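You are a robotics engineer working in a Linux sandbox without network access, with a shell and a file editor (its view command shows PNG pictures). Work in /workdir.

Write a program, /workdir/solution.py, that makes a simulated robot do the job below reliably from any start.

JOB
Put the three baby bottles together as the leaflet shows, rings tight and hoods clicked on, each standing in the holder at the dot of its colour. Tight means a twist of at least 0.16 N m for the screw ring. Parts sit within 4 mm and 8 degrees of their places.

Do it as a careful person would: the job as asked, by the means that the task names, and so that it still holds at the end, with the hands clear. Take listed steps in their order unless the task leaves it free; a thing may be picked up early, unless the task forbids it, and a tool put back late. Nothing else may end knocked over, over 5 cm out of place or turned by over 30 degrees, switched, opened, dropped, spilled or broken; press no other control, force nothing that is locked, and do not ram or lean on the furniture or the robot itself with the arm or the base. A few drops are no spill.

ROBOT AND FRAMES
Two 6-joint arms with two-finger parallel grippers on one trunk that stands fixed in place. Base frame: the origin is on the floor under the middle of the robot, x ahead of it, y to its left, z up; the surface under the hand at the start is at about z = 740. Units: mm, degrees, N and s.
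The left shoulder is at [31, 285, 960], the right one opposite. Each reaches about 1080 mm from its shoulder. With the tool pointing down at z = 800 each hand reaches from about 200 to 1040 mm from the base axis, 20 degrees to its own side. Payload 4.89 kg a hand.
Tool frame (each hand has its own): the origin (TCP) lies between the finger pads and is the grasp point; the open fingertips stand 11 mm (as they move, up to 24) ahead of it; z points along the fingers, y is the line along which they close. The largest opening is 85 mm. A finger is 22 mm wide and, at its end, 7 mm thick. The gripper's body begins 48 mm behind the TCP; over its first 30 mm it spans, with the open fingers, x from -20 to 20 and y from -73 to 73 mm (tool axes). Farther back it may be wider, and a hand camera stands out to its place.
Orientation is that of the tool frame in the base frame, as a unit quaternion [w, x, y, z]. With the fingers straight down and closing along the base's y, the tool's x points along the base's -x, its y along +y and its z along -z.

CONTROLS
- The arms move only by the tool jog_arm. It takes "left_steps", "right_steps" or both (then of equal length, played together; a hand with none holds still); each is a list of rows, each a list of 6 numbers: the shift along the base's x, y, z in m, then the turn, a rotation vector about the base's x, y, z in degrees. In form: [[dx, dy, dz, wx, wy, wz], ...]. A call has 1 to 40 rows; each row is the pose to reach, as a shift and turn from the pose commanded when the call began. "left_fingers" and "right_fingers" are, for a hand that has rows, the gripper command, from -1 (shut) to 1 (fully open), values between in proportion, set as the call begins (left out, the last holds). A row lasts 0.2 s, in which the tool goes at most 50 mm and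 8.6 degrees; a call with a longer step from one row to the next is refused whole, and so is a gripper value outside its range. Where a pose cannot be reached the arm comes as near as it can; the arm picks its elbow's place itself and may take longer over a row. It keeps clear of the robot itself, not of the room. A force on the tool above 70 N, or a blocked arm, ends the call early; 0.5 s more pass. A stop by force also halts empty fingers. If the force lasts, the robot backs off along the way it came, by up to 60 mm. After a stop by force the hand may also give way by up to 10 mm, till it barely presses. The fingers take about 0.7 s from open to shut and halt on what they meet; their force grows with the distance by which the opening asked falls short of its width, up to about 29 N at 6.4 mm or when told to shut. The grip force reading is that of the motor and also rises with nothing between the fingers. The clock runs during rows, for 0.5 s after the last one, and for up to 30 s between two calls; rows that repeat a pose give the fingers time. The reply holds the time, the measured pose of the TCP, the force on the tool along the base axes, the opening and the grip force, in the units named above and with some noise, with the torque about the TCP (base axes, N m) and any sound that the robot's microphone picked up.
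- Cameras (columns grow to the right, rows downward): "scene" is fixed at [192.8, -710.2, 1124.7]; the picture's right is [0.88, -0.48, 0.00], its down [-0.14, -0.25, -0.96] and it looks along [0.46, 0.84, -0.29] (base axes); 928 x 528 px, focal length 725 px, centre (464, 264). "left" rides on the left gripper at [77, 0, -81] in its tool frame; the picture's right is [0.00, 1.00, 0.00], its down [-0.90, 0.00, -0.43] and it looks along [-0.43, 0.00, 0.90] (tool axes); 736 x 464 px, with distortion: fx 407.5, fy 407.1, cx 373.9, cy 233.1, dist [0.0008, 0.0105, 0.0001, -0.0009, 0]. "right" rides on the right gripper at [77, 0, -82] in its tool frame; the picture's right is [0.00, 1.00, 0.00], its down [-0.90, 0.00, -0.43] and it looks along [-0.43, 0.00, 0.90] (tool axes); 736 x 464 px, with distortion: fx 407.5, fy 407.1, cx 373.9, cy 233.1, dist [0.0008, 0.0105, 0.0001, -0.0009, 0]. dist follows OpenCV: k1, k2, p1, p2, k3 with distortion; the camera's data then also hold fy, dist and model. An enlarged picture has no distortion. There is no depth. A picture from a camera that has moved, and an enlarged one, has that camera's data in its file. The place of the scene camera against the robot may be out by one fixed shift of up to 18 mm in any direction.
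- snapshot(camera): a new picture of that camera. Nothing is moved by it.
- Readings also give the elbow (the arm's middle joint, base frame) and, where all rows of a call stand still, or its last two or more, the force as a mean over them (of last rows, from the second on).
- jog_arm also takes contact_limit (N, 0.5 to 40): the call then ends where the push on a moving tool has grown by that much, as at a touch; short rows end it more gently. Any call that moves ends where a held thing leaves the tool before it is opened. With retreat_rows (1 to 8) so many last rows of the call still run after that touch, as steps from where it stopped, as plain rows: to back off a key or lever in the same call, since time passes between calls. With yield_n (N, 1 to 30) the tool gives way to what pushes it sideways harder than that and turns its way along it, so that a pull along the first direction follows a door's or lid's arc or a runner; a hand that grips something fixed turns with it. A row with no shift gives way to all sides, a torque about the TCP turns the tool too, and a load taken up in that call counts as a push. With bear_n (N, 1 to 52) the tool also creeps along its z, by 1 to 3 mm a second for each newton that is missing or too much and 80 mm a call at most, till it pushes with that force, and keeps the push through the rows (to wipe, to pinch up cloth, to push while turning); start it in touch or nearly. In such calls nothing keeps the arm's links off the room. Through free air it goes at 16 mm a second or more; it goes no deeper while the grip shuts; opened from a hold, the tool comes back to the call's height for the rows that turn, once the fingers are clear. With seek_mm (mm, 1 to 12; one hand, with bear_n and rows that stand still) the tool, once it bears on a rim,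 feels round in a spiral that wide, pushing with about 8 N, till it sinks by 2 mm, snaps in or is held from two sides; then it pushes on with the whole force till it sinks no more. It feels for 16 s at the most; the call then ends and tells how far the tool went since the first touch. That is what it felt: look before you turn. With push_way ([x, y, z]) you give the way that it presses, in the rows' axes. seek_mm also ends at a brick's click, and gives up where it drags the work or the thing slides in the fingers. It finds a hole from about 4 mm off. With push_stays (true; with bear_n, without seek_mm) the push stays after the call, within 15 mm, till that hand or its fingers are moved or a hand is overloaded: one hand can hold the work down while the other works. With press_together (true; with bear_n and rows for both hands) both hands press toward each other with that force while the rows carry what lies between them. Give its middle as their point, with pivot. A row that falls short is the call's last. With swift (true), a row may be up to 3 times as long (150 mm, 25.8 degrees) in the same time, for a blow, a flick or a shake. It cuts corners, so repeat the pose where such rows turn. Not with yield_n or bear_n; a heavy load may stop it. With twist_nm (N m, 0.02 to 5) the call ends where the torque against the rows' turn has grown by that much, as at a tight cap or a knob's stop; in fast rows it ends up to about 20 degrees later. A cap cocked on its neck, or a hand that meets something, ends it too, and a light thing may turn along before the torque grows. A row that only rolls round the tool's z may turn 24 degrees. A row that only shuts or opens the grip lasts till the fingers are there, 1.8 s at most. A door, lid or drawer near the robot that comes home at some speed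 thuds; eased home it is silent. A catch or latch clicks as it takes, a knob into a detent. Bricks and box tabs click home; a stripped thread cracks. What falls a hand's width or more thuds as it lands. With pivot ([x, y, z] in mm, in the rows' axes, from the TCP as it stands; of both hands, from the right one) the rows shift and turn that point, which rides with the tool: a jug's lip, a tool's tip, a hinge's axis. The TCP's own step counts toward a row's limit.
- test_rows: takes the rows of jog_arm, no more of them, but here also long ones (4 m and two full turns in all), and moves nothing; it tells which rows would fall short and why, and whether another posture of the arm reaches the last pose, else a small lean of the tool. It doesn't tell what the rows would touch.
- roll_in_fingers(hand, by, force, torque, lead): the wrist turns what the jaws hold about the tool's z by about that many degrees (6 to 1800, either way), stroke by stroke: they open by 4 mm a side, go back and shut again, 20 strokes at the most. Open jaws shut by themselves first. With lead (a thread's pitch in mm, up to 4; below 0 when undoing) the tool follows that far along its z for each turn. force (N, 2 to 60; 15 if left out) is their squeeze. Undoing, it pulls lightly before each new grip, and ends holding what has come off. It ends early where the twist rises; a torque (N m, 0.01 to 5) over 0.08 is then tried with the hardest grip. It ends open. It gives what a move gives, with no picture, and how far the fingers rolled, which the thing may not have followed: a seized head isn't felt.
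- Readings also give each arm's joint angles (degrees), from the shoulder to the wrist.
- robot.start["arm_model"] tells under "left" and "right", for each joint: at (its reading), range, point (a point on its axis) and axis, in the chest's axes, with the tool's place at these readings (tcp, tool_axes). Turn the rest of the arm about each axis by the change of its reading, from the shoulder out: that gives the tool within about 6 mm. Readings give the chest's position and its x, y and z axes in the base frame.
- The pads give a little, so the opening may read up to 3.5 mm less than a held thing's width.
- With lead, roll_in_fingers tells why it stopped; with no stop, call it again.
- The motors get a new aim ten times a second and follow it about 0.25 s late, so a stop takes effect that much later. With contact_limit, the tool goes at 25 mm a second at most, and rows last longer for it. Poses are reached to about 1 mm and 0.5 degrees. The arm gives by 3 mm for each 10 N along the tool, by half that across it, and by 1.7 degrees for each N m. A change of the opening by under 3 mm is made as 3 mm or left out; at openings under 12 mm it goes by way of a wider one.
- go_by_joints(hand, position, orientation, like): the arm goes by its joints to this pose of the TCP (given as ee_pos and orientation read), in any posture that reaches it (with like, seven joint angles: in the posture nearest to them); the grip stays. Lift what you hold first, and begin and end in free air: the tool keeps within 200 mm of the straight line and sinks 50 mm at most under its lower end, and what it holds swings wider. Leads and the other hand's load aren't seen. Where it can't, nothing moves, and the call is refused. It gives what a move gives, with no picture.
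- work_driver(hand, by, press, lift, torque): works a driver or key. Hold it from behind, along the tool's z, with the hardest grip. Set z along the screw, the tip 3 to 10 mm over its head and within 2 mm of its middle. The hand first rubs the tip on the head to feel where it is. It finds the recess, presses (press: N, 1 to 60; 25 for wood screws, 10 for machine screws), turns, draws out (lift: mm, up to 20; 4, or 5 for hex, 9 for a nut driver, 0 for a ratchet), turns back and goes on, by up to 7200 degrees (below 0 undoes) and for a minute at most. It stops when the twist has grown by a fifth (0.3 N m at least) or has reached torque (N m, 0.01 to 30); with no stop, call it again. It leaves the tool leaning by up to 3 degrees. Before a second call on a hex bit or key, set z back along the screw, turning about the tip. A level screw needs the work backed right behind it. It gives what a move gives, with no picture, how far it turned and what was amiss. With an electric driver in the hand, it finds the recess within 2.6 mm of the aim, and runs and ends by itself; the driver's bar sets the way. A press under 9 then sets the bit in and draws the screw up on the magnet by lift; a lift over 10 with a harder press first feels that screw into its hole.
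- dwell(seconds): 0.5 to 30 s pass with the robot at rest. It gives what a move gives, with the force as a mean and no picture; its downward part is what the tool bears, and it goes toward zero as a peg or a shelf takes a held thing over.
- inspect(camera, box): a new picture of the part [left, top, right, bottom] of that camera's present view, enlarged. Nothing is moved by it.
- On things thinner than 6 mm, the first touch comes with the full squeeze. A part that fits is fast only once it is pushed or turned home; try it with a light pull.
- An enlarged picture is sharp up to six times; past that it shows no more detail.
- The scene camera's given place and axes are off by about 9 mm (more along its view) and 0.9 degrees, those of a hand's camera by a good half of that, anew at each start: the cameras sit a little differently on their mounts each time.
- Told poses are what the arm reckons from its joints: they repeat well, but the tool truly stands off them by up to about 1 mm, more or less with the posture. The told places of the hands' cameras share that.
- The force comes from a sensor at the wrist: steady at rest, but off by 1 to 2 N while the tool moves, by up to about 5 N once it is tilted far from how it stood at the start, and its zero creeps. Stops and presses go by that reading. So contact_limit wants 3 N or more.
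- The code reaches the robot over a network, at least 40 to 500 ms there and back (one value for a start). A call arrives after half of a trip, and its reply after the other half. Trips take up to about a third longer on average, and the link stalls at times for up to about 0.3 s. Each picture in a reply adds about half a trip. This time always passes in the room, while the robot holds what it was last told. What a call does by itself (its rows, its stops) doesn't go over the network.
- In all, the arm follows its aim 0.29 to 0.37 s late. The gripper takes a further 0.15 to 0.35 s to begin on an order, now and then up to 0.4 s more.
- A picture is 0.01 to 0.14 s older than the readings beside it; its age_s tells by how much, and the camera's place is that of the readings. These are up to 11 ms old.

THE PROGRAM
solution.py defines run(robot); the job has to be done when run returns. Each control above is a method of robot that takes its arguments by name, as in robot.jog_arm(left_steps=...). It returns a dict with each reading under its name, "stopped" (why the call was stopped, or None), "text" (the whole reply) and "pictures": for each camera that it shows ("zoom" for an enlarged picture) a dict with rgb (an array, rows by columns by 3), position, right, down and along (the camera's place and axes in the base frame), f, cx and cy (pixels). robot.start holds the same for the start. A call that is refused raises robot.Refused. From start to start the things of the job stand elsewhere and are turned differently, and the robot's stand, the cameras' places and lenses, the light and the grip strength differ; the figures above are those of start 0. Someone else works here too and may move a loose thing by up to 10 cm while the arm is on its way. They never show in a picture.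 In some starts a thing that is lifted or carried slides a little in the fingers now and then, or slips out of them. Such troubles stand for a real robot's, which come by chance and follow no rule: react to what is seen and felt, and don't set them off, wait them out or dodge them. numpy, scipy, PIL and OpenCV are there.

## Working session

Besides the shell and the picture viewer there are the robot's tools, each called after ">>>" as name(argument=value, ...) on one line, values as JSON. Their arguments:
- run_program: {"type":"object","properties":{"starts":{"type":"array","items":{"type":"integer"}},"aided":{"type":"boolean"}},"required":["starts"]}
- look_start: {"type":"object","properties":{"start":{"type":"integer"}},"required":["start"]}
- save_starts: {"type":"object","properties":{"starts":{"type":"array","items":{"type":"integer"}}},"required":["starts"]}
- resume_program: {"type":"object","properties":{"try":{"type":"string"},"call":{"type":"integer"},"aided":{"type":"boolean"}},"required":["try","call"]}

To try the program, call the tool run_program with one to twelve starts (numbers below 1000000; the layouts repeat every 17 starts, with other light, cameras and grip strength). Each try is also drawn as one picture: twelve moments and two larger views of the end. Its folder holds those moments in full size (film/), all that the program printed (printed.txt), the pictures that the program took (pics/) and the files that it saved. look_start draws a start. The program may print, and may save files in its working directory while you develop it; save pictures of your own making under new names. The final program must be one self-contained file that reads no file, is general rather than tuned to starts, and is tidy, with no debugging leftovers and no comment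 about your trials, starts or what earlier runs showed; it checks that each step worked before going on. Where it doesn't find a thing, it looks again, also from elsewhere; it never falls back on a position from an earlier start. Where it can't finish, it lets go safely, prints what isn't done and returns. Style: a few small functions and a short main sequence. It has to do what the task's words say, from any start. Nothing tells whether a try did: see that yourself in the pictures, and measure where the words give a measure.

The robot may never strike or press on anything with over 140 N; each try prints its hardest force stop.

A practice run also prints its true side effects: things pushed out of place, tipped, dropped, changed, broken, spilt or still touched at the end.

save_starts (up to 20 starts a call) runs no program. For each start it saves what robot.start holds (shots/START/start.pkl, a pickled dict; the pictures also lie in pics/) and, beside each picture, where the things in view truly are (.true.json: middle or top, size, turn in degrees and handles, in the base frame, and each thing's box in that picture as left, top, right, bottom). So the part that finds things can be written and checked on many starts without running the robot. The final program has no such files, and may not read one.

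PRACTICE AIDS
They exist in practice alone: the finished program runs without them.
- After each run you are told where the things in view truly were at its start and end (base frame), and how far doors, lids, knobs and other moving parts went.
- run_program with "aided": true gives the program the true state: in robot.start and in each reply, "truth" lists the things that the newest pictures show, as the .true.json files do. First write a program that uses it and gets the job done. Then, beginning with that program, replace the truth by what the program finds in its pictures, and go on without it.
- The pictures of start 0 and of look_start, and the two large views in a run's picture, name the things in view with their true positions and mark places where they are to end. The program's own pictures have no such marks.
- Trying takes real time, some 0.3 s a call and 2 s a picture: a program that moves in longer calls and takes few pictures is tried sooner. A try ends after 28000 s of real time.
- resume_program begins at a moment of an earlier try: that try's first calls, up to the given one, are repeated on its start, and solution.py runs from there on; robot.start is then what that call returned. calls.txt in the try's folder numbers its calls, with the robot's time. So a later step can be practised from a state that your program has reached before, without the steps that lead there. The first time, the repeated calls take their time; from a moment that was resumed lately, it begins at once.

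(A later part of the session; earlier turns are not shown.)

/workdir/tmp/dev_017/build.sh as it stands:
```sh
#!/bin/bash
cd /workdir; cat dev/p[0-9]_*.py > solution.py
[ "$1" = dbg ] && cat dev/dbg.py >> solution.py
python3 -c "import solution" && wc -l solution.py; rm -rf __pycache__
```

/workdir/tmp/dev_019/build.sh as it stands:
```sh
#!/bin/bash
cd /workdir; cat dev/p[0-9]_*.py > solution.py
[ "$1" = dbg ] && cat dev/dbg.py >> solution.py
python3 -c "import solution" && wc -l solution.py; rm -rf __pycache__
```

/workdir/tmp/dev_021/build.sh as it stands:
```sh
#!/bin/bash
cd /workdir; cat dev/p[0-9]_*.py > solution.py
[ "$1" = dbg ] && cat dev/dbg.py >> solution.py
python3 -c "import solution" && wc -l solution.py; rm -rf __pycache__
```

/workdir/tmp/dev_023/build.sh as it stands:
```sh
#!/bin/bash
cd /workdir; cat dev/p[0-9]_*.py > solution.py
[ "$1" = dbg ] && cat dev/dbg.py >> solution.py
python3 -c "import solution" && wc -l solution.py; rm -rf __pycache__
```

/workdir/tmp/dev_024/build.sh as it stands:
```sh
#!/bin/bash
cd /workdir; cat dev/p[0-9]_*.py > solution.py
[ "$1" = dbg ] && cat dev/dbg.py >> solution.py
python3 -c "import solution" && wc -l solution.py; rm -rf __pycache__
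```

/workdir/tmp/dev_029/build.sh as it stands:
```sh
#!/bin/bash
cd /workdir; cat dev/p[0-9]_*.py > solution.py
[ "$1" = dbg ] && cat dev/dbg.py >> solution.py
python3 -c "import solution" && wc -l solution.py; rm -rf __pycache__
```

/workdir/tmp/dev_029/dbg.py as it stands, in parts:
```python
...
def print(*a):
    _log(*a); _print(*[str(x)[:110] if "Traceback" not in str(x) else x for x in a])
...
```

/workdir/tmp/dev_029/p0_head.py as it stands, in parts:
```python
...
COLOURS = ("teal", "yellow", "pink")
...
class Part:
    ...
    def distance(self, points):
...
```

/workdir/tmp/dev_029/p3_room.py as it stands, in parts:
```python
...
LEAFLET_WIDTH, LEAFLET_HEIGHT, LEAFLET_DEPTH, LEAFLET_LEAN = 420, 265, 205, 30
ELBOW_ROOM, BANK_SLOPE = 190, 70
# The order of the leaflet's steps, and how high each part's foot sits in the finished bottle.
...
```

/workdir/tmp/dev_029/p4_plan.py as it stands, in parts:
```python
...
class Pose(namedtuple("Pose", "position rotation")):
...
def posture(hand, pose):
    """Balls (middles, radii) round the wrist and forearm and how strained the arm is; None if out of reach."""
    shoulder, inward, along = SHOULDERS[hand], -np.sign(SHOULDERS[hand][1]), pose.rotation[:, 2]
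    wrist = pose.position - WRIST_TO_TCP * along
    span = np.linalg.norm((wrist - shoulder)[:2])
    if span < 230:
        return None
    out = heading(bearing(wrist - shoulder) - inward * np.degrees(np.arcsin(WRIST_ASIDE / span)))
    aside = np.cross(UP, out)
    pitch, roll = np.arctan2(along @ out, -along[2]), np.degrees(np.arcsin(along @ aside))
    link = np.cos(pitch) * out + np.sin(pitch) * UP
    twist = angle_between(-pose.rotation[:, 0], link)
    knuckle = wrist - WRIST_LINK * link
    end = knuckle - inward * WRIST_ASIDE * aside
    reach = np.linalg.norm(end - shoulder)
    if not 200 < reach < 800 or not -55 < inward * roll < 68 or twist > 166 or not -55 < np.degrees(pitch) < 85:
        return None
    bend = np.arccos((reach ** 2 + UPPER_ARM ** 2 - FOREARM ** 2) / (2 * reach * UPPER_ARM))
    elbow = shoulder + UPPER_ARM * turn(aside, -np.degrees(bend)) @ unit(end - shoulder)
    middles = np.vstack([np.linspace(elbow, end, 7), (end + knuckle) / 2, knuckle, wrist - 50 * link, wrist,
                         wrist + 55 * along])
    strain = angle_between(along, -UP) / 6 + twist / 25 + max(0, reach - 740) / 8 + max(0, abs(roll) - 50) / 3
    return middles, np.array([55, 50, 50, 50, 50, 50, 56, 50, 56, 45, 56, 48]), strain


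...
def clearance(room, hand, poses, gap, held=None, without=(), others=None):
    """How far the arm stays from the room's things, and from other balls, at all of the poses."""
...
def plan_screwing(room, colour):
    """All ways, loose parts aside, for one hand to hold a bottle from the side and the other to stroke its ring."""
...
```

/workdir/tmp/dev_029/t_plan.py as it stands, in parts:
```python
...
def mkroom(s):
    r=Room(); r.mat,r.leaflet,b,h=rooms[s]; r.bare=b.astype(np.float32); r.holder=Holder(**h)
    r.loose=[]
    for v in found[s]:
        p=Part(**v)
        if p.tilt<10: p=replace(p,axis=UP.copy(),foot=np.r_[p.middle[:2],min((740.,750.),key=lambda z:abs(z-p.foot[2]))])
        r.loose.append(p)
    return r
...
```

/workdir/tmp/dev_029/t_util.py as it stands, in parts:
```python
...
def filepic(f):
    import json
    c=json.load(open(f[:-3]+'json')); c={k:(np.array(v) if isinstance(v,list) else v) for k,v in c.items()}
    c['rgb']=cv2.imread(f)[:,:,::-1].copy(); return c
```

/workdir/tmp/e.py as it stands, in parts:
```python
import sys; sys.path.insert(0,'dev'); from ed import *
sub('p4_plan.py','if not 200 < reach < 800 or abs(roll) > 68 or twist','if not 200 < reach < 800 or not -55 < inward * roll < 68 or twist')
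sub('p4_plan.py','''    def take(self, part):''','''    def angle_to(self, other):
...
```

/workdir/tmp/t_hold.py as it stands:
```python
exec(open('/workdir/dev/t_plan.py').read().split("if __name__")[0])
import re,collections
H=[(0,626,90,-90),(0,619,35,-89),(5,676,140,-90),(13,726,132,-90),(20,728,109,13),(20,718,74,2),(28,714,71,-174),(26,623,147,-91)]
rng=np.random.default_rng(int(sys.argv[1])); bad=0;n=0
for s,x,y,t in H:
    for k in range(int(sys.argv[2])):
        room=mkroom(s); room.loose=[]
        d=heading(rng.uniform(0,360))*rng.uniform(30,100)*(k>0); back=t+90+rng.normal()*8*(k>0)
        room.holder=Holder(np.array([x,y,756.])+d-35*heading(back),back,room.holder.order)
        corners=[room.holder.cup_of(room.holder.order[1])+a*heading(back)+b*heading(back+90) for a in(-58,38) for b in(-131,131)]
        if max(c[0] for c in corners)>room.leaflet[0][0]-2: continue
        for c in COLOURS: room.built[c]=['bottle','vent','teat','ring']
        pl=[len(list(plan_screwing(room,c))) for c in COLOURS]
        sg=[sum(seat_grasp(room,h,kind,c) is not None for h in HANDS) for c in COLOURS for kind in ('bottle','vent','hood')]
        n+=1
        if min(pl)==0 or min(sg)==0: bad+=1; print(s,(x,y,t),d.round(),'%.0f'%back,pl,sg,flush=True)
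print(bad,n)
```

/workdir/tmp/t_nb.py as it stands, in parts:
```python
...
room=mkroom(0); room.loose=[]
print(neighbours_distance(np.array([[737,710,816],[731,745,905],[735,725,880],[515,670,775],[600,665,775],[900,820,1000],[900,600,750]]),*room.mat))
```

```bash
cd /workdir; ls runs/030_start173/pics runs/030_start173/film; f=$(ls runs/030_start173/pics/*scene.png | tail -1); cp $f tmp/m.png
```

```text
runs/030_start173/film:
00_0s.png
01_19s.png
02_41s.png
03_70s.png
04_90s.png
05_118s.png
06_141s.png
07_170s.png
08_205s.png
09_260s.png
10_306s.png
11_342s.png

runs/030_start173/pics:
217_scene.json
217_scene.png
```

View /workdir/runs/030_start173/film.png

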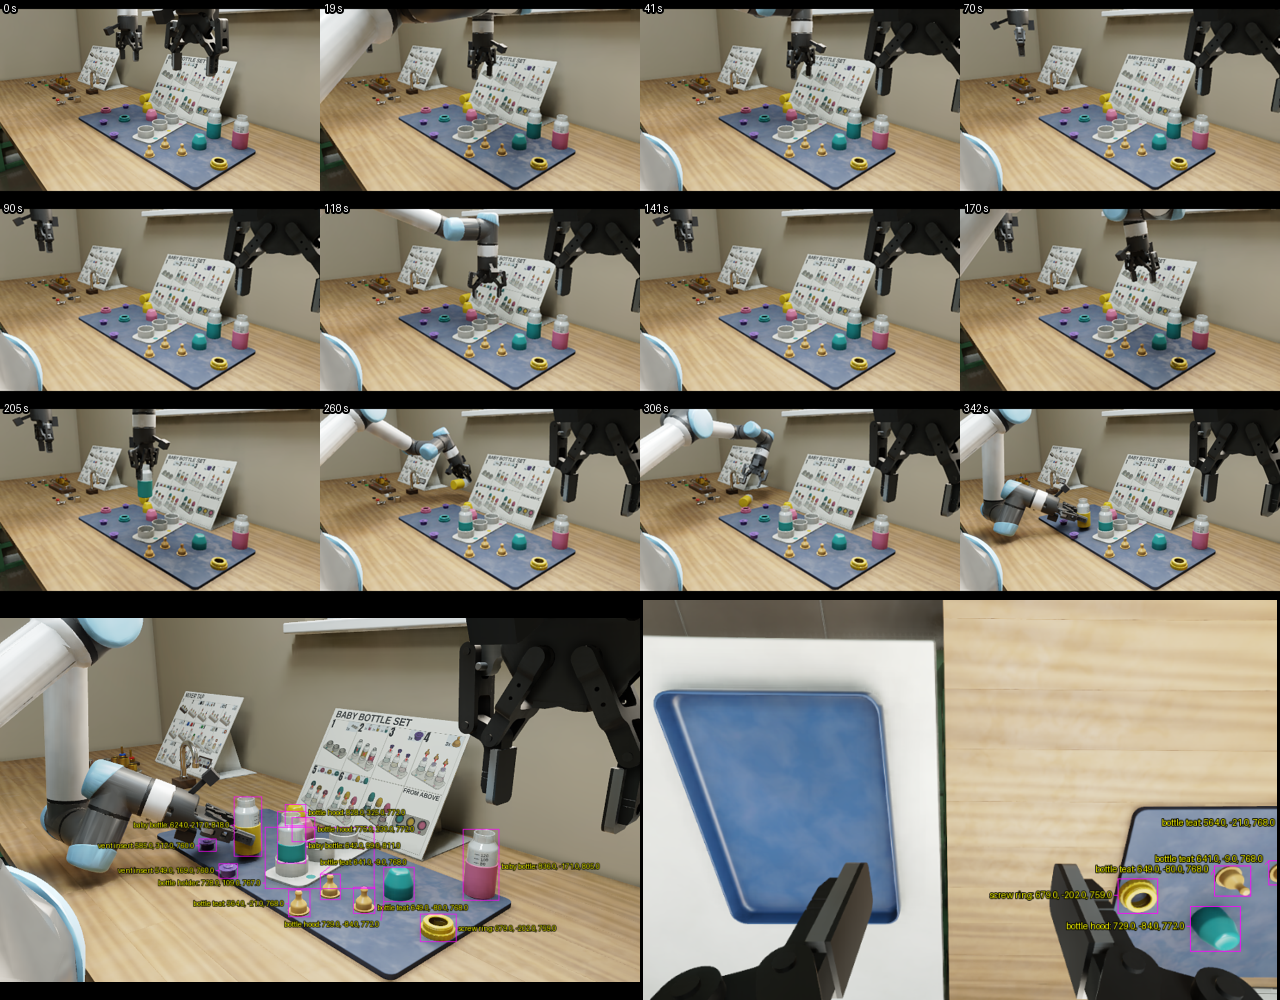

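```bash
cd /workdir; cat > tmp/v.py <<'E'
exec(open('/workdir/dev/t_util.py').read())
p=filepic('/workdir/runs/030_start173/pics/217_scene.png'); A=np.array([p['right'],p['down'],p['along']])
im=cv2.resize(p['rgb'][130:450,0:440,::-1],None,fx=2.6,fy=2.6,interpolation=cv2.INTER_CUBIC)
def pr(x):
    l=A@(np.array(x,float)-p['position']); return (np.array([p['cx'],p['cy']])+p['f']*l[:2]/l[2]-[0,130])*2.6, p['f']/l[2]*2.6
for x,r in (((360,457,820),56),((376,324,820),56),((426,330,906),56),((360,457,740),4),((376,324,740),4),((617,221,804),4)):
    c,s=pr(x); cv2.circle(im,tuple(c.astype(int).tolist()),int(r*s),(0,0,255),1)
cv2.imwrite('/workdir/tmp/m.jpg',im)
E
python3 tmp/v.py; grep -h -c "was blocked" runs/0*/log.txt | paste -sd+ | bc; grep -l "was blocked" runs/0*/log.txt
```

```text
runs/029_start173/log.txtbash: bc: command not found
```

View /workdir/tmp/m.jpg

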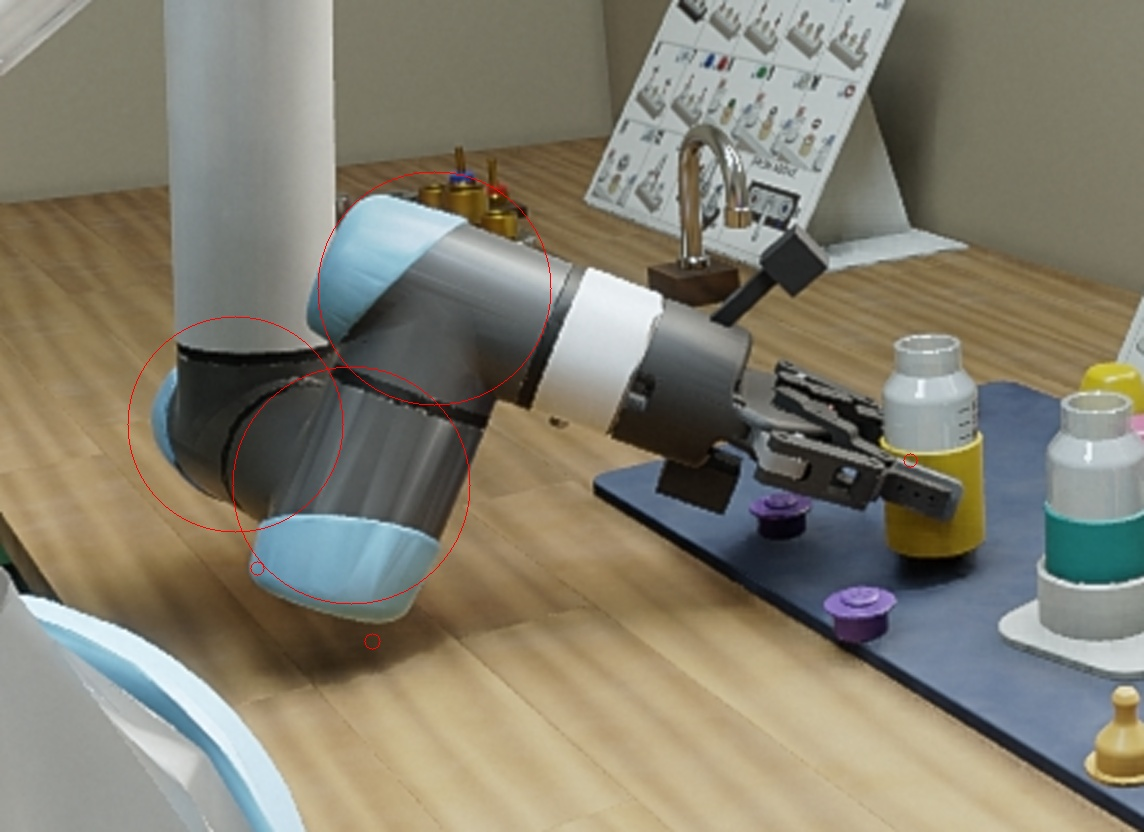

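```bash
cd /workdir; python3 - <<'E'
import sys; sys.path.insert(0,'dev'); from ed import *
sub('p4_plan.py','''    middles = np.vstack([np.linspace(elbow, end, 7), (end + knuckle) / 2, knuckle, wrist - 50 * link, wrist,
                         wrist + 55 * along])
''','''    caps = end - 40 * inward * aside, knuckle - 48 * link, wrist - 48 * along
    middles = np.vstack([np.linspace(elbow, end, 7), (end + knuckle) / 2, knuckle, wrist - 50 * link, wrist,
                         wrist + 55 * along, *caps])
''')
sub('p4_plan.py','56, 45, 56, 48]), strain','56, 45, 56, 48, 44, 44, 44]), strain')
E
cat > tmp/t_c.py <<'E'
exec(open('/workdir/dev/t_plan.py').read().split("if __name__")[0])
room=mkroom(20); room.loose=[]
p=Pose(np.array([616.7, 221.0, 804.0]),Rotation.from_quat(np.roll([0.138, 0.815, -0.217, 0.519], -1)).as_matrix())
print('blocked pose clearance',clearance(room,'left',[p],52))
room=mkroom(0); room.loose=[]
for c in COLOURS: room.built[c]=['bottle','vent','teat','ring']
for c in COLOURS:
    h,s=max(plan_screwing(room,c),key=lambda p:p[0].merit); m,r,_=posture(h.hand,h.pose); print(c,h.hand,(room.distance(m)-r).round(1)[6:])
E
python3 tmp/t_c.py; cp tmp/p_a.txt tmp/p_a0.txt; cp tmp/p_b.txt tmp/p_b0.txt;  (python3 dev/t_plan.py 0 5 6 13 19 > tmp/p_a.txt &  python3 dev/t_plan.py 20 24 26 28 29 > tmp/p_b.txt; wait); diff <(cat tmp/p_a0.txt tmp/p_b0.txt | sed 's/ [0-9.]*s$//; s/screw [1-9][0-9]*\/[0-9]*//; s/best \(.\) m-*[0-9]*/\1/') <(cat tmp/p_a.txt tmp/p_b.txt | sed 's/ [0-9.]*s$//; s/screw [1-9][0-9]*\/[0-9]*//; s/best \(.\) m-*[0-9]*/\1/') | cut -c1-220
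```

```text
blocked pose clearance -2.983558717407732
teal right [ 37.6  51.   45.   96.9 126.9 105.6  47.   17.7 159.2]
yellow right [ 38.1  48.5  42.5  95.7 126.9 105.5  44.6  14.  159.2]
pink left [ 44.8  52.2  46.2  97.5 126.9 104.7  49.4  19.4 159.2]
3c3
< yellow bottle [846. 424. 767.] t90  | move l lean-90 h38 op70 m12 tilt0 -> [553. 504. 766.] t90 m11 | move l lean-65 h108 op50 m-4 tilt38 -> [552. 303. 750.] t0 m0 | fit l lean0 h74 op66 m12 tilt0 -> m7
---
> yellow bottle [846. 424. 767.] t90  | move l lean-90 h38 op70 m12 tilt0 -> [537. 543. 766.] t90 m11 | move l lean-65 h72 op66 m7 tilt25 -> [552. 303. 750.] t0 m1 | fit l lean0 h74 op66 m12 tilt0 -> m7
7c7
< vent          [755. 448. 746.] t24  | move l lean0 h15 op52 m5 tilt24 -> [572. 303. 750.] t0 m12 | fit l lean0 h15 op52 m12 tilt0 -> m11
---
> vent          [755. 448. 746.] t24  | move l lean-20 h15 op52 m8 tilt7 -> [572. 303. 750.] t0 m9 | fit l lean0 h15 op52 m12 tilt0 -> m11
19c19
< yellow bottle [891. 375. 767.] t91  | move l lean-100 h108 op41 m-15 tilt46 -> [727. 554. 766.] t90 m10 | move l lean65 h38 op70 m-5 tilt29 -> [805. 473. 750.] t0 m-12 | fit l lean0 h74 op66 m12 tilt0 -> m7
---
> yellow bottle [891. 375. 767.] t91  | move l lean-100 h108 op50 m-9 tilt37 -> [711. 593. 766.] t90 m9 | move l lean65 h38 op70 m1 tilt25 -> [805.  53. 750.] t0 m-9 | fit l lean0 h74 op66 m12 tilt0 -> m7
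39c39
< vent          [618. 450. 753.] t78  | move l lean-50 h15 op52 m1 tilt28 -> [531. 303. 750.] t0 m-1 | fit l lean0 h15 op52 m12 tilt0 -> m11
---
> vent          [618. 450. 753.] t78  | move l lean65 h15 op52 m5 tilt13 -> [531. 303. 750.] t0 m-12 | fit l lean0 h15 op52 m12 tilt0 -> m11
51c51
< yellow bottle [911. 518. 761.] t87  | move l lean-90 h38 op70 m7 tilt3 -> [638. 547. 766.] t90 m11 | move l lean65 h38 op70 m-5 tilt29 -> [636. 346. 750.] t0 m-5 | fit l lean0 h74 op66 m12 tilt0 -> m7
---
> yellow bottle [911. 518. 761.] t87  | move l lean-90 h38 op70 m7 tilt3 -> [622. 586. 766.] t90 m11 | move l lean-65 h72 op66 m7 tilt25 -> [636. 346. 750.] t0 m1 | fit l lean0 h74 op66 m12 tilt0 -> m7
83c83
< yellow bottle [899. 461. 767.] t91  | move l lean-115 h108 op50 m6 tilt28 -> [720. 537. 766.] t90 m7 | move l lean65 h38 op70 m-5 tilt29 -> [624. 215. 750.] t0 m-5 | fit l lean0 h74 op66 m12 tilt0 -> m3
---
> yellow bottle [899. 461. 767.] t91  | move l lean-115 h108 op50 m6 tilt28 -> [704. 576. 766.] t90 m6 | move l lean-65 h72 op66 m7 tilt25 -> [624. 215. 750.] t0 m1 | fit l lean0 h74 op66 m12 tilt0 -> m3
100c100
< pink bottle   [ 901. -135.  767.] t91  | move r lean-100 h38 op70 m4 tilt17 -> [ 696. -329.  766.] t90 m5 | move r lean-65 h72 op66 m1 tilt29 -> [799. -10. 750.] t0 m-2 | fit r lean0 h74 op66 m11 tilt0 -> m7
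---
> pink bottle   [ 901. -135.  767.] t91  | move r lean-100 h38 op70 m4 tilt17 -> [ 556. -305.  766.] t90 m5 | move r lean-65 h108 op50 m7 tilt29 -> [ 615. -145.  750.] t0 m1 | fit r lean0 h74 op66 m12 tilt0 -> m7
148c148
< pink bottle   [ 832. -238.  769.] t91  | move r lean-90 h38 op70 m8 tilt1 -> [ 536. -331.  766.] t90 m8 | move r lean-65 h108 op50 m7 tilt29 -> [ 786. -106.  750.] t0 m1 | fit r lean0 h74 op66 m12 tilt0 -> m7
---
> pink bottle   [ 832. -238.  769.] t91  | move r lean100 h38 op70 m7 tilt9 -> [ 646. -331.  766.] t90 m5 | move l lean-65 h108 op50 m3 tilt25 -> [ 786. -106.  750.] t0 m1 | fit r lean0 h74 op66 m12 tilt0 -> m7
157c157
< pink ring     [680. 472. 750.] t 0  | fit l lean0 h6 op68 m9 tilt0 -> m11 |  r
---
> pink ring     [680. 472. 750.] t 0  | fit l lean0 h6 op68 m9 tilt0 -> m11 |  l
```

```bash
cd /workdir; sed -i 's/^ELBOW_ROOM, BANK_SLOPE = 190, 70/ELBOW_ROOM, BANK_SLOPE = 210, 67/' dev/p3_room.py; sed -i 's/\[735,725,880\]/[735,715,870],[735,728,895]/' tmp/t_nb.py; python3 tmp/t_nb.py;  (python3 dev/t_plan.py 0 5 6 13 19 > tmp/p_a.txt &  python3 dev/t_plan.py 20 24 26 28 29 > tmp/p_b.txt; wait); grep -h "bottle.*move\|NO\|screw 0/0" tmp/p_a.txt tmp/p_b.txt | cut -c1-190; timeout 400 python3 tmp/t_hold.py 2 12
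```

```text
[-28.3  -25.74 -11.8  -14.    -7.5   -2.89  -5.    47.17]
yellow bottle [846. 424. 767.] t90  | move l lean-90 h38 op70 m12 tilt0 -> [553. 504. 766.] t90 m11 | move l lean-65 h72 op66 m1 tilt29 -> [552. 303. 750.] t0 m1 | fit l lean0 h74 op66 m12 t
yellow bottle [891. 375. 767.] t91  | move l lean-100 h108 op41 m-15 tilt46 -> [727. 554. 766.] t90 m10 | move l lean65 h38 op70 m-5 tilt29 -> [805.  53. 750.] t0 m-9 | fit l lean0 h74 op66 
yellow bottle [911. 518. 761.] t87  | move l lean-90 h38 op70 m7 tilt3 -> [638. 547. 766.] t90 m11 | move l lean-65 h72 op66 m1 tilt29 -> [636. 346. 750.] t0 m1 | fit l lean0 h74 op66 m12 ti
yellow bottle [899. 461. 767.] t91  | move l lean-115 h108 op50 m6 tilt28 -> [720. 537. 766.] t90 m7 | move l lean65 h38 op70 m-5 tilt29 -> [624. 215. 750.] t0 m-7 | fit l lean0 h74 op66 m12
pink bottle   [ 835. -172.  750.] t 0  | move r lean0 h74 op66 m12 tilt0 -> [806.  -3. 750.] t0 m10 | fit l lean0 h74 op66 m10 tilt0 -> m3 2.1s
pink bottle   [ 901. -135.  767.] t91  | move r lean-115 h108 op50 m4 tilt28 -> [ 696. -329.  766.] t90 m7 | move r lean-65 h72 op66 m1 tilt29 -> [799. -10. 750.] t0 m-8 | fit r lean0 h74 op
teal bottle   [828. -30. 750.] t 0  | move l lean-20 h72 op66 m8 tilt20 -> [801.  75. 750.] t0 m9 | fit l lean0 h74 op66 m12 tilt0 -> m12 2.3s
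pink bottle   [ 832. -238.  769.] t91  | move r lean-100 h108 op50 m7 tilt9 -> [ 536. -331.  766.] t90 m9 | move r lean-65 h108 op50 m7 tilt29 -> [ 786. -106.  750.] t0 m1 | fit r lean0 h74 
28 (714, 71, -174) [ 27. -56.   0.] -87 [0, 12, 12] [0, 0, 0, 2, 2, 2, 2, 2, 2]
1 87
```

```bash
cd /workdir
bash dev/build.sh dbg
```

```text
1788 solution.py
```

>>> run_program(starts=[204,205,207,209,211,216,217,220,224,226], aided=true)

```text
start 204: the program ran to its end; ended at 2200 s after 1091 calls; force stops 0; side effects: none; picture: runs/031_start204/film.png
truly, at the start (base frame, mm): bottle holder middle [626.0, 90.0, 767.0], turned -90.0 degrees; baby bottle middle [770.0, -86.0, 805.0], turned -132.0 degrees; vent insert middle [756.0, 453.0, 750.0], turned -101.0 degrees; bottle teat middle [479.0, -213.0, 764.0], turned 156.0 degrees; baby bottle middle [902.0, 424.0, 766.0], turned -90.0 degrees; vent insert middle [477.0, 364.0, 755.0], turned -49.0 degrees; bottle teat middle [524.0, -3.0, 768.0], turned -111.0 degrees; baby bottle middle [783.0, -192.0, 805.0], turned -153.0 degrees; vent insert middle [523.0, 183.0, 760.0], turned 25.0 degrees; bottle teat middle [710.0, -273.0, 764.0], turned -101.0 degrees; screw ring middle [672.0, 305.0, 759.0], turned -52.0 degrees; bottle hood middle [663.0, -91.0, 772.0], turned 25.0 degrees; screw ring middle [595.0, -195.0, 759.0], turned 28.0 degrees; bottle hood middle [745.0, 290.0, 772.0], turned -90.0 degrees; screw ring middle [652.0, 394.0, 759.0], turned -104.0 degrees; bottle hood middle [755.0, 170.0, 772.0], turned 81.0 degrees
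truly, at the end (base frame, mm): bottle holder middle [628.0, 88.0, 767.0], turned -90.0 degrees; baby bottle middle [638.0, 174.0, 811.0], turned -147.0 degrees; vent insert middle [636.0, 2.0, 862.0], turned 169.0 degrees; bottle teat middle [487.0, -227.0, 756.0], turned -90.0 degrees; baby bottle middle [637.0, 87.0, 811.0], turned -100.0 degrees; baby bottle middle [637.0, 2.0, 811.0], turned -154.0 degrees; screw ring middle [638.0, 174.0, 865.0], turned 146.0 degrees; bottle hood middle [638.0, 174.0, 888.0], turned -36.0 degrees; screw ring middle [637.0, 87.0, 865.0], turned -161.0 degrees; bottle hood middle [637.0, 87.0, 888.0], turned -92.0 degrees; screw ring middle [652.0, 394.0, 759.0], turned -104.0 degrees; bottle hood middle [755.0, 170.0, 772.0], turned 81.0 degrees; enamel tray middle [515.0, -705.0, 754.0], turned -90.0 degrees
The yellow bottle, at its teat: the right arm was stopped in row 6 (right hand): the held thing left the tool;
The pink bottle, at its teat: the right fingers met something on their way; looking again.
The pink bottle, at its teat: the right fingers met something on their way; looking again.
The pink bottle, at its teat: the right fingers met something on their way; looking again.
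The pink bottle, at its teat: the right fingers met something on their way; looking again.
Not done: teat (pink), ring (pink), hood (pink)

start 205: the program ran to its end; ended at 1692 s after 905 calls; force stops 0; side effects: none; picture: runs/031_start205/film.png
truly, at the start (base frame, mm): bottle holder middle [619.0, 35.0, 767.0], turned -89.0 degrees; baby bottle middle [782.0, -92.0, 805.0], turned -80.0 degrees; vent insert middle [530.0, 132.0, 760.0], turned 101.0 degrees; bottle teat middle [487.0, -110.0, 768.0], turned -88.0 degrees; baby bottle middle [763.0, 346.0, 805.0], turned -69.0 degrees; vent insert middle [549.0, 369.0, 760.0], turned -73.0 degrees; bottle teat middle [504.0, 19.0, 768.0], turned 55.0 degrees; baby bottle middle [895.0, -225.0, 765.0], turned 93.0 degrees; vent insert middle [529.0, -55.0, 760.0], turned 82.0 degrees; bottle teat middle [477.0, -251.0, 764.0], turned 71.0 degrees; screw ring middle [626.0, 256.0, 759.0], turned 84.0 degrees; bottle hood middle [622.0, -152.0, 772.0], turned -69.0 degrees; screw ring middle [673.0, -319.0, 758.0], turned -86.0 degrees; bottle hood middle [766.0, 220.0, 772.0], turned 26.0 degrees; screw ring middle [633.0, 364.0, 759.0], turned 41.0 degrees; bottle hood middle [769.0, 93.0, 772.0], turned -8.0 degrees
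truly, at the end (base frame, mm): bottle holder middle [619.0, 36.0, 767.0], turned -89.0 degrees; baby bottle middle [628.0, 123.0, 811.0], turned -95.0 degrees; baby bottle middle [628.0, 37.0, 811.0], turned -70.0 degrees; baby bottle middle [630.0, -50.0, 811.0], turned 75.0 degrees; screw ring middle [628.0, 123.0, 865.0], turned -89.0 degrees; bottle hood middle [628.0, 123.0, 888.0], turned -101.0 degrees; screw ring middle [628.0, 37.0, 865.0], turned -175.0 degrees; bottle hood middle [628.0, 37.0, 888.0], turned 17.0 degrees; screw ring middle [630.0, -50.0, 865.0], turned -146.0 degrees; bottle hood middle [630.0, -50.0, 888.0], turned 10.0 degrees; cross handle middle [515.0, 645.0, 748.0], turned -70.0 degrees; valve shroud middle [600.0, 635.0, 757.0], turned -90.0 degrees; index cap middle [525.0, 730.0, 746.0], turned -90.0 degrees; base ring middle [600.0, 715.0, 744.0], turned -90.0 degrees; enamel tray middle [515.0, -755.0, 754.0], turned -90.0 degrees
The pink bottle, at its vent: the fingers missed the vent; looking again.
All three bottles are put together.

start 207: the program ran to its end; ended at 2005 s after 967 calls; force stops 0; side effects: none; picture: runs/031_start207/film.png
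truly, at the start (base frame, mm): bottle holder middle [728.0, 109.0, 767.0], turned 13.0 degrees; baby bottle middle [835.0, -62.0, 805.0], turned 4.0 degrees; vent insert middle [585.0, 312.0, 760.0], turned 119.0 degrees; bottle teat middle [641.0, -9.0, 768.0], turned 60.0 degrees; baby bottle middle [953.0, 471.0, 766.0], turned 99.0 degrees; vent insert middle [549.0, 169.0, 760.0], turned 132.0 degrees; bottle teat middle [649.0, -80.0, 768.0], turned 172.0 degrees; baby bottle middle [836.0, -171.0, 805.0], turned -62.0 degrees; vent insert middle [778.0, 441.0, 760.0], turned 45.0 degrees; bottle teat middle [564.0, -21.0, 768.0], turned 164.0 degrees; screw ring middle [676.0, 295.0, 759.0], turned -3.0 degrees; bottle hood middle [729.0, -84.0, 772.0], turned -114.0 degrees; screw ring middle [679.0, -202.0, 759.0], turned -166.0 degrees; bottle hood middle [828.0, 325.0, 772.0], turned 39.0 degrees; screw ring middle [672.0, 451.0, 759.0], turned -159.0 degrees; bottle hood middle [775.0, 230.0, 772.0], turned 92.0 degrees
truly, at the end (base frame, mm): bottle holder middle [730.0, 108.0, 767.0], turned 13.0 degrees; baby bottle middle [645.0, 97.0, 811.0], turned 91.0 degrees; baby bottle middle [729.0, 118.0, 811.0], turned 34.0 degrees; baby bottle middle [813.0, 137.0, 811.0], turned 55.0 degrees; screw ring middle [645.0, 97.0, 865.0], turned -75.0 degrees; bottle hood middle [645.0, 97.0, 888.0], turned -29.0 degrees; screw ring middle [729.0, 118.0, 865.0], turned 109.0 degrees; bottle hood middle [729.0, 118.0, 888.0], turned 146.0 degrees; screw ring middle [813.0, 137.0, 865.0], turned 117.0 degrees; bottle hood middle [813.0, 137.0, 888.0], turned -152.0 degrees; enamel tray middle [565.0, -655.0, 754.0], turned -90.0 degrees
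The yellow bottle, at its bottle: the left fingers met something on their way; looking again.
The yellow bottle, at its teat: the teat does not sit right; looking again.
All three bottles are put together.

start 209: the program ran to its end; ended at 2016 s after 1016 calls; force stops 0; side effects: none; picture: runs/031_start209/film.png
truly, at the start (base frame, mm): bottle holder middle [676.0, 140.0, 767.0], turned -90.0 degrees; baby bottle middle [784.0, -38.0, 805.0], turned 14.0 degrees; vent insert middle [561.0, 239.0, 760.0], turned 162.0 degrees; bottle teat middle [597.0, 1.0, 768.0], turned -86.0 degrees; baby bottle middle [944.0, 378.0, 766.0], turned 92.0 degrees; vent insert middle [528.0, 455.0, 755.0], turned 11.0 degrees; bottle teat middle [616.0, -150.0, 768.0], turned -128.0 degrees; baby bottle middle [772.0, -182.0, 805.0], turned 87.0 degrees; vent insert middle [563.0, 326.0, 760.0], turned -177.0 degrees; bottle teat middle [568.0, -221.0, 764.0], turned -7.0 degrees; screw ring middle [687.0, 350.0, 759.0], turned -169.0 degrees; bottle hood middle [695.0, -60.0, 772.0], turned -90.0 degrees; screw ring middle [660.0, -217.0, 757.0], turned 6.0 degrees; bottle hood middle [805.0, 369.0, 772.0], turned -91.0 degrees; screw ring middle [676.0, 482.0, 759.0], turned -9.0 degrees; bottle hood middle [835.0, 230.0, 772.0], turned -123.0 degrees
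truly, at the end (base frame, mm): bottle holder middle [732.0, 151.0, 767.0], turned -94.0 degrees; baby bottle middle [747.0, 236.0, 811.0], turned 39.0 degrees; baby bottle middle [742.0, 150.0, 811.0], turned 56.0 degrees; baby bottle middle [735.0, 65.0, 811.0], turned 68.0 degrees; screw ring middle [747.0, 236.0, 865.0], turned 12.0 degrees; bottle hood middle [747.0, 236.0, 888.0], turned -64.0 degrees; screw ring middle [742.0, 150.0, 865.0], turned -113.0 degrees; bottle hood middle [742.0, 150.0, 888.0], turned -98.0 degrees; screw ring middle [735.0, 65.0, 865.0], turned 175.0 degrees; bottle hood middle [735.0, 65.0, 888.0], turned -79.0 degrees; enamel tray middle [565.0, -655.0, 754.0], turned -90.0 degrees
The teal bottle, at its bottle: the holder is not where it was; looking again.
The pink bottle, at its teat: the left arm was stopped in row 5 (left hand): the held thing left the tool; the
All three bottles are put together.

start 211: the program ran to its end; ended at 1625 s after 850 calls; force stops 0; side effects: none; picture: runs/031_start211/film.png
truly, at the start (base frame, mm): bottle holder middle [673.0, 140.0, 767.0], turned -91.0 degrees; baby bottle middle [776.0, -42.0, 805.0], turned -115.0 degrees; vent insert middle [593.0, 478.0, 760.0], turned -39.0 degrees; bottle teat middle [585.0, -4.0, 768.0], turned -29.0 degrees; baby bottle middle [787.0, 468.0, 805.0], turned -120.0 degrees; vent insert middle [528.0, 313.0, 750.0], turned -16.0 degrees; bottle teat middle [578.0, 104.0, 768.0], turned 33.0 degrees; baby bottle middle [952.0, -148.0, 766.0], turned -105.0 degrees; vent insert middle [587.0, 396.0, 760.0], turned -62.0 degrees; bottle teat middle [535.0, -85.0, 768.0], turned 180.0 degrees; screw ring middle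 [697.0, 340.0, 759.0], turned -91.0 degrees; bottle hood middle [699.0, -65.0, 772.0], turned 99.0 degrees; screw ring middle [711.0, -194.0, 759.0], turned 1.0 degrees; bottle hood middle [827.0, 297.0, 772.0], turned -177.0 degrees; screw ring middle [695.0, 472.0, 759.0], turned 23.0 degrees; bottle hood middle [825.0, 173.0, 772.0], turned -138.0 degrees
truly, at the end (base frame, mm): bottle holder middle [674.0, 140.0, 767.0], turned -92.0 degrees; baby bottle middle [686.0, 225.0, 811.0], turned -82.0 degrees; baby bottle middle [684.0, 139.0, 811.0], turned -137.0 degrees; baby bottle middle [681.0, 54.0, 811.0], turned 103.0 degrees; screw ring middle [686.0, 225.0, 865.0], turned 95.0 degrees; bottle hood middle [686.0, 225.0, 888.0], turned 133.0 degrees; screw ring middle [684.0, 139.0, 865.0], turned 175.0 degrees; bottle hood middle [684.0, 139.0, 888.0], turned -178.0 degrees; screw ring middle [681.0, 54.0, 865.0], turned -158.0 degrees; bottle hood middle [681.0, 54.0, 888.0], turned -126.0 degrees; enamel tray middle [565.0, -655.0, 754.0], turned -90.0 degrees
The pink bottle, at its bottle: the right arm was stopped in row 6 (right hand): the held thing left the tool;
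All three bottles are put together.

start 216: the program ran to its end; ended at 1856 s after 867 calls; force stops 0; side effects: none; picture: runs/031_start216/film.png
truly, at the start (base frame, mm): bottle holder middle [675.0, 137.0, 767.0], turned -89.0 degrees; baby bottle middle [830.0, -31.0, 805.0], turned -58.0 degrees; vent insert middle [531.0, 492.0, 755.0], turned -46.0 degrees; bottle teat middle [564.0, -22.0, 768.0], turned -29.0 degrees; baby bottle middle [761.0, 431.0, 805.0], turned -135.0 degrees; vent insert middle [521.0, 243.0, 750.0], turned 78.0 degrees; bottle teat middle [688.0, -108.0, 768.0], turned 49.0 degrees; baby bottle middle [839.0, -293.0, 765.0], turned -178.0 degrees; vent insert middle [549.0, 167.0, 760.0], turned 84.0 degrees; bottle teat middle [562.0, -148.0, 768.0], turned 157.0 degrees; screw ring middle [688.0, 338.0, 759.0], turned -89.0 degrees; bottle hood middle [702.0, -39.0, 772.0], turned 79.0 degrees; screw ring middle [690.0, -216.0, 758.0], turned -52.0 degrees; bottle hood middle [818.0, 353.0, 772.0], turned 99.0 degrees; screw ring middle [681.0, 472.0, 759.0], turned 93.0 degrees; bottle hood middle [821.0, 211.0, 772.0], turned 164.0 degrees
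truly, at the end (base frame, mm): bottle holder middle [676.0, 137.0, 767.0], turned -88.0 degrees; baby bottle middle [683.0, 222.0, 811.0], turned -28.0 degrees; baby bottle middle [686.0, 136.0, 811.0], turned -149.0 degrees; baby bottle middle [688.0, 52.0, 811.0], turned -153.0 degrees; screw ring middle [683.0, 222.0, 865.0], turned 98.0 degrees; screw ring middle [686.0, 136.0, 865.0], turned -141.0 degrees; bottle hood middle [686.0, 136.0, 888.0], turned 105.0 degrees; screw ring middle [688.0, 52.0, 865.0], turned -97.0 degrees; bottle hood middle [688.0, 52.0, 888.0], turned 167.0 degrees; enamel tray middle [565.0, -655.0, 754.0], turned -90.0 degrees; cross handle middle [565.0, 745.0, 748.0], turned -70.0 degrees
All three bottles are put together.

start 217: the program ran to its end; ended at 1615 s after 815 calls; force stops 0; side effects: none; picture: runs/031_start217/film.png
truly, at the start (base frame, mm): bottle holder middle [726.0, 132.0, 767.0], turned -90.0 degrees; baby bottle middle [853.0, 39.0, 805.0], turned -55.0 degrees; vent insert middle [618.0, 239.0, 760.0], turned -75.0 degrees; bottle teat middle [571.0, 13.0, 763.0], turned 89.0 degrees; baby bottle middle [923.0, 571.0, 765.0], turned 161.0 degrees; vent insert middle [614.0, 436.0, 760.0], turned 39.0 degrees; bottle teat middle [623.0, 79.0, 768.0], turned 180.0 degrees; baby bottle middle [880.0, -120.0, 805.0], turned 134.0 degrees; vent insert middle [632.0, 163.0, 760.0], turned 51.0 degrees; bottle teat middle [591.0, -130.0, 768.0], turned 11.0 degrees; screw ring middle [746.0, 331.0, 759.0], turned -90.0 degrees; bottle hood middle [723.0, -73.0, 772.0], turned -122.0 degrees; screw ring middle [724.0, -166.0, 759.0], turned 19.0 degrees; bottle hood middle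 [813.0, 341.0, 772.0], turned 0.0 degrees; screw ring middle [768.0, 469.0, 759.0], turned -98.0 degrees; bottle hood middle [871.0, 255.0, 772.0], turned 83.0 degrees
truly, at the end (base frame, mm): bottle holder middle [727.0, 129.0, 767.0], turned -90.0 degrees; baby bottle middle [737.0, 216.0, 811.0], turned -42.0 degrees; baby bottle middle [738.0, 129.0, 811.0], turned 89.0 degrees; baby bottle middle [736.0, 42.0, 811.0], turned 120.0 degrees; screw ring middle [737.0, 216.0, 865.0], turned 95.0 degrees; bottle hood middle [737.0, 216.0, 888.0], turned -92.0 degrees; screw ring middle [738.0, 129.0, 865.0], turned -125.0 degrees; bottle hood middle [738.0, 129.0, 888.0], turned 0.0 degrees; screw ring middle [736.0, 42.0, 865.0], turned 75.0 degrees; bottle hood middle [736.0, 42.0, 888.0], turned 78.0 degrees; enamel tray middle [615.0, -655.0, 754.0], turned -90.0 degrees
All three bottles are put together.

start 220: the program ran to its end; ended at 1792 s after 850 calls; force stops 0; side effects: none; picture: runs/031_start220/film.png
truly, at the start (base frame, mm): bottle holder middle [626.0, 90.0, 767.0], turned -90.0 degrees; baby bottle middle [773.0, -86.0, 805.0], turned 60.0 degrees; vent insert middle [491.0, 357.0, 760.0], turned -101.0 degrees; bottle teat middle [523.0, 93.0, 768.0], turned -12.0 degrees; baby bottle middle [893.0, 442.0, 766.0], turned -99.0 degrees; vent insert middle [475.0, 278.0, 750.0], turned 107.0 degrees; bottle teat middle [526.0, -19.0, 768.0], turned 45.0 degrees; baby bottle middle [795.0, -201.0, 805.0], turned -70.0 degrees; vent insert middle [543.0, 153.0, 760.0], turned 14.0 degrees; bottle teat middle [520.0, -247.0, 768.0], turned 136.0 degrees; screw ring middle [645.0, 290.0, 759.0], turned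 -90.0 degrees; bottle hood middle [660.0, -86.0, 772.0], turned -65.0 degrees; screw ring middle [612.0, -222.0, 759.0], turned -22.0 degrees; bottle hood middle [786.0, 318.0, 772.0], turned 51.0 degrees; screw ring middle [671.0, 419.0, 759.0], turned 103.0 degrees; bottle hood middle [722.0, 215.0, 772.0], turned 100.0 degrees
truly, at the end (base frame, mm): bottle holder middle [625.0, 93.0, 767.0], turned -90.0 degrees; baby bottle middle [634.0, 179.0, 811.0], turned 45.0 degrees; baby bottle middle [633.0, 93.0, 811.0], turned -151.0 degrees; baby bottle middle [635.0, 8.0, 811.0], turned -69.0 degrees; screw ring middle [634.0, 179.0, 865.0], turned 95.0 degrees; bottle hood middle [634.0, 179.0, 888.0], turned -75.0 degrees; screw ring middle [633.0, 93.0, 865.0], turned 165.0 degrees; bottle hood middle [633.0, 93.0, 888.0], turned 47.0 degrees; screw ring middle [635.0, 8.0, 865.0], turned -85.0 degrees; bottle hood middle [635.0, 8.0, 888.0], turned 135.0 degrees; enamel tray middle [515.0, -705.0, 754.0], turned -90.0 degrees
The teal bottle, at its hood: the fingers missed the teal hood; looking again.
All three bottles are put together.

start 224: the program ran to its end; ended at 1632 s after 853 calls; force stops 0; side effects: none; picture: runs/031_start224/film.png
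truly, at the start (base frame, mm): bottle holder middle [728.0, 109.0, 767.0], turned 13.0 degrees; baby bottle middle [835.0, -62.0, 805.0], turned 4.0 degrees; vent insert middle [585.0, 312.0, 760.0], turned 119.0 degrees; bottle teat middle [641.0, -9.0, 768.0], turned 60.0 degrees; baby bottle middle [953.0, 471.0, 766.0], turned 99.0 degrees; vent insert middle [549.0, 169.0, 760.0], turned 132.0 degrees; bottle teat middle [649.0, -80.0, 768.0], turned 172.0 degrees; baby bottle middle [836.0, -171.0, 805.0], turned -62.0 degrees; vent insert middle [778.0, 441.0, 760.0], turned 45.0 degrees; bottle teat middle [564.0, -21.0, 768.0], turned 164.0 degrees; screw ring middle [676.0, 295.0, 759.0], turned -3.0 degrees; bottle hood middle [729.0, -84.0, 772.0], turned -114.0 degrees; screw ring middle [679.0, -202.0, 759.0], turned -166.0 degrees; bottle hood middle [828.0, 325.0, 772.0], turned 39.0 degrees; screw ring middle [672.0, 451.0, 759.0], turned -159.0 degrees; bottle hood middle [775.0, 230.0, 772.0], turned 92.0 degrees
truly, at the end (base frame, mm): bottle holder middle [730.0, 111.0, 767.0], turned 13.0 degrees; baby bottle middle [645.0, 100.0, 811.0], turned 91.0 degrees; baby bottle middle [730.0, 120.0, 811.0], turned 78.0 degrees; baby bottle middle [813.0, 140.0, 811.0], turned 56.0 degrees; screw ring middle [645.0, 100.0, 865.0], turned -75.0 degrees; bottle hood middle [645.0, 100.0, 888.0], turned -31.0 degrees; screw ring middle [730.0, 120.0, 865.0], turned 109.0 degrees; bottle hood middle [730.0, 120.0, 888.0], turned 146.0 degrees; screw ring middle [813.0, 140.0, 865.0], turned 116.0 degrees; bottle hood middle [813.0, 140.0, 888.0], turned -151.0 degrees; enamel tray middle [565.0, -655.0, 754.0], turned -90.0 degrees; cross handle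 middle [565.0, 745.0, 748.0], turned -70.0 degrees
All three bottles are put together.

start 226: the program ran to its end; ended at 2191 s after 937 calls; force stops 0; side effects: none; picture: runs/031_start226/film.png
truly, at the start (base frame, mm): bottle holder middle [676.0, 140.0, 767.0], turned -90.0 degrees; baby bottle middle [784.0, -38.0, 805.0], turned 14.0 degrees; vent insert middle [561.0, 239.0, 760.0], turned 162.0 degrees; bottle teat middle [597.0, 1.0, 768.0], turned -86.0 degrees; baby bottle middle [944.0, 378.0, 766.0], turned 92.0 degrees; vent insert middle [528.0, 455.0, 755.0], turned 11.0 degrees; bottle teat middle [616.0, -150.0, 768.0], turned -128.0 degrees; baby bottle middle [772.0, -182.0, 805.0], turned 87.0 degrees; vent insert middle [563.0, 326.0, 760.0], turned -177.0 degrees; bottle teat middle [568.0, -221.0, 764.0], turned -7.0 degrees; screw ring middle [687.0, 350.0, 759.0], turned -169.0 degrees; bottle hood middle [695.0, -60.0, 772.0], turned -90.0 degrees; screw ring middle [660.0, -217.0, 757.0], turned 6.0 degrees; bottle hood middle [805.0, 369.0, 772.0], turned -91.0 degrees; screw ring middle [676.0, 482.0, 759.0], turned -9.0 degrees; bottle hood middle [835.0, 230.0, 772.0], turned -123.0 degrees
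truly, at the end (base frame, mm): bottle holder middle [678.0, 138.0, 767.0], turned -90.0 degrees; baby bottle middle [687.0, 223.0, 811.0], turned 44.0 degrees; baby bottle middle [687.0, 138.0, 811.0], turned 75.0 degrees; baby bottle middle [688.0, 52.0, 811.0], turned 72.0 degrees; screw ring middle [687.0, 223.0, 865.0], turned 19.0 degrees; bottle hood middle [687.0, 223.0, 888.0], turned -60.0 degrees; screw ring middle [687.0, 138.0, 865.0], turned 173.0 degrees; bottle hood middle [687.0, 138.0, 888.0], turned -91.0 degrees; screw ring middle [688.0, 52.0, 865.0], turned 161.0 degrees; bottle hood middle [688.0, 52.0, 888.0], turned -124.0 degrees; enamel tray middle [565.0, -655.0, 754.0], turned -90.0 degrees
The yellow bottle, at its bottle: the right arm was stopped in row 6 (right hand): the held thing left the too
The yellow bottle, at its ring: the fingers missed the yellow ring; looking again.
All three bottles are put together.
```

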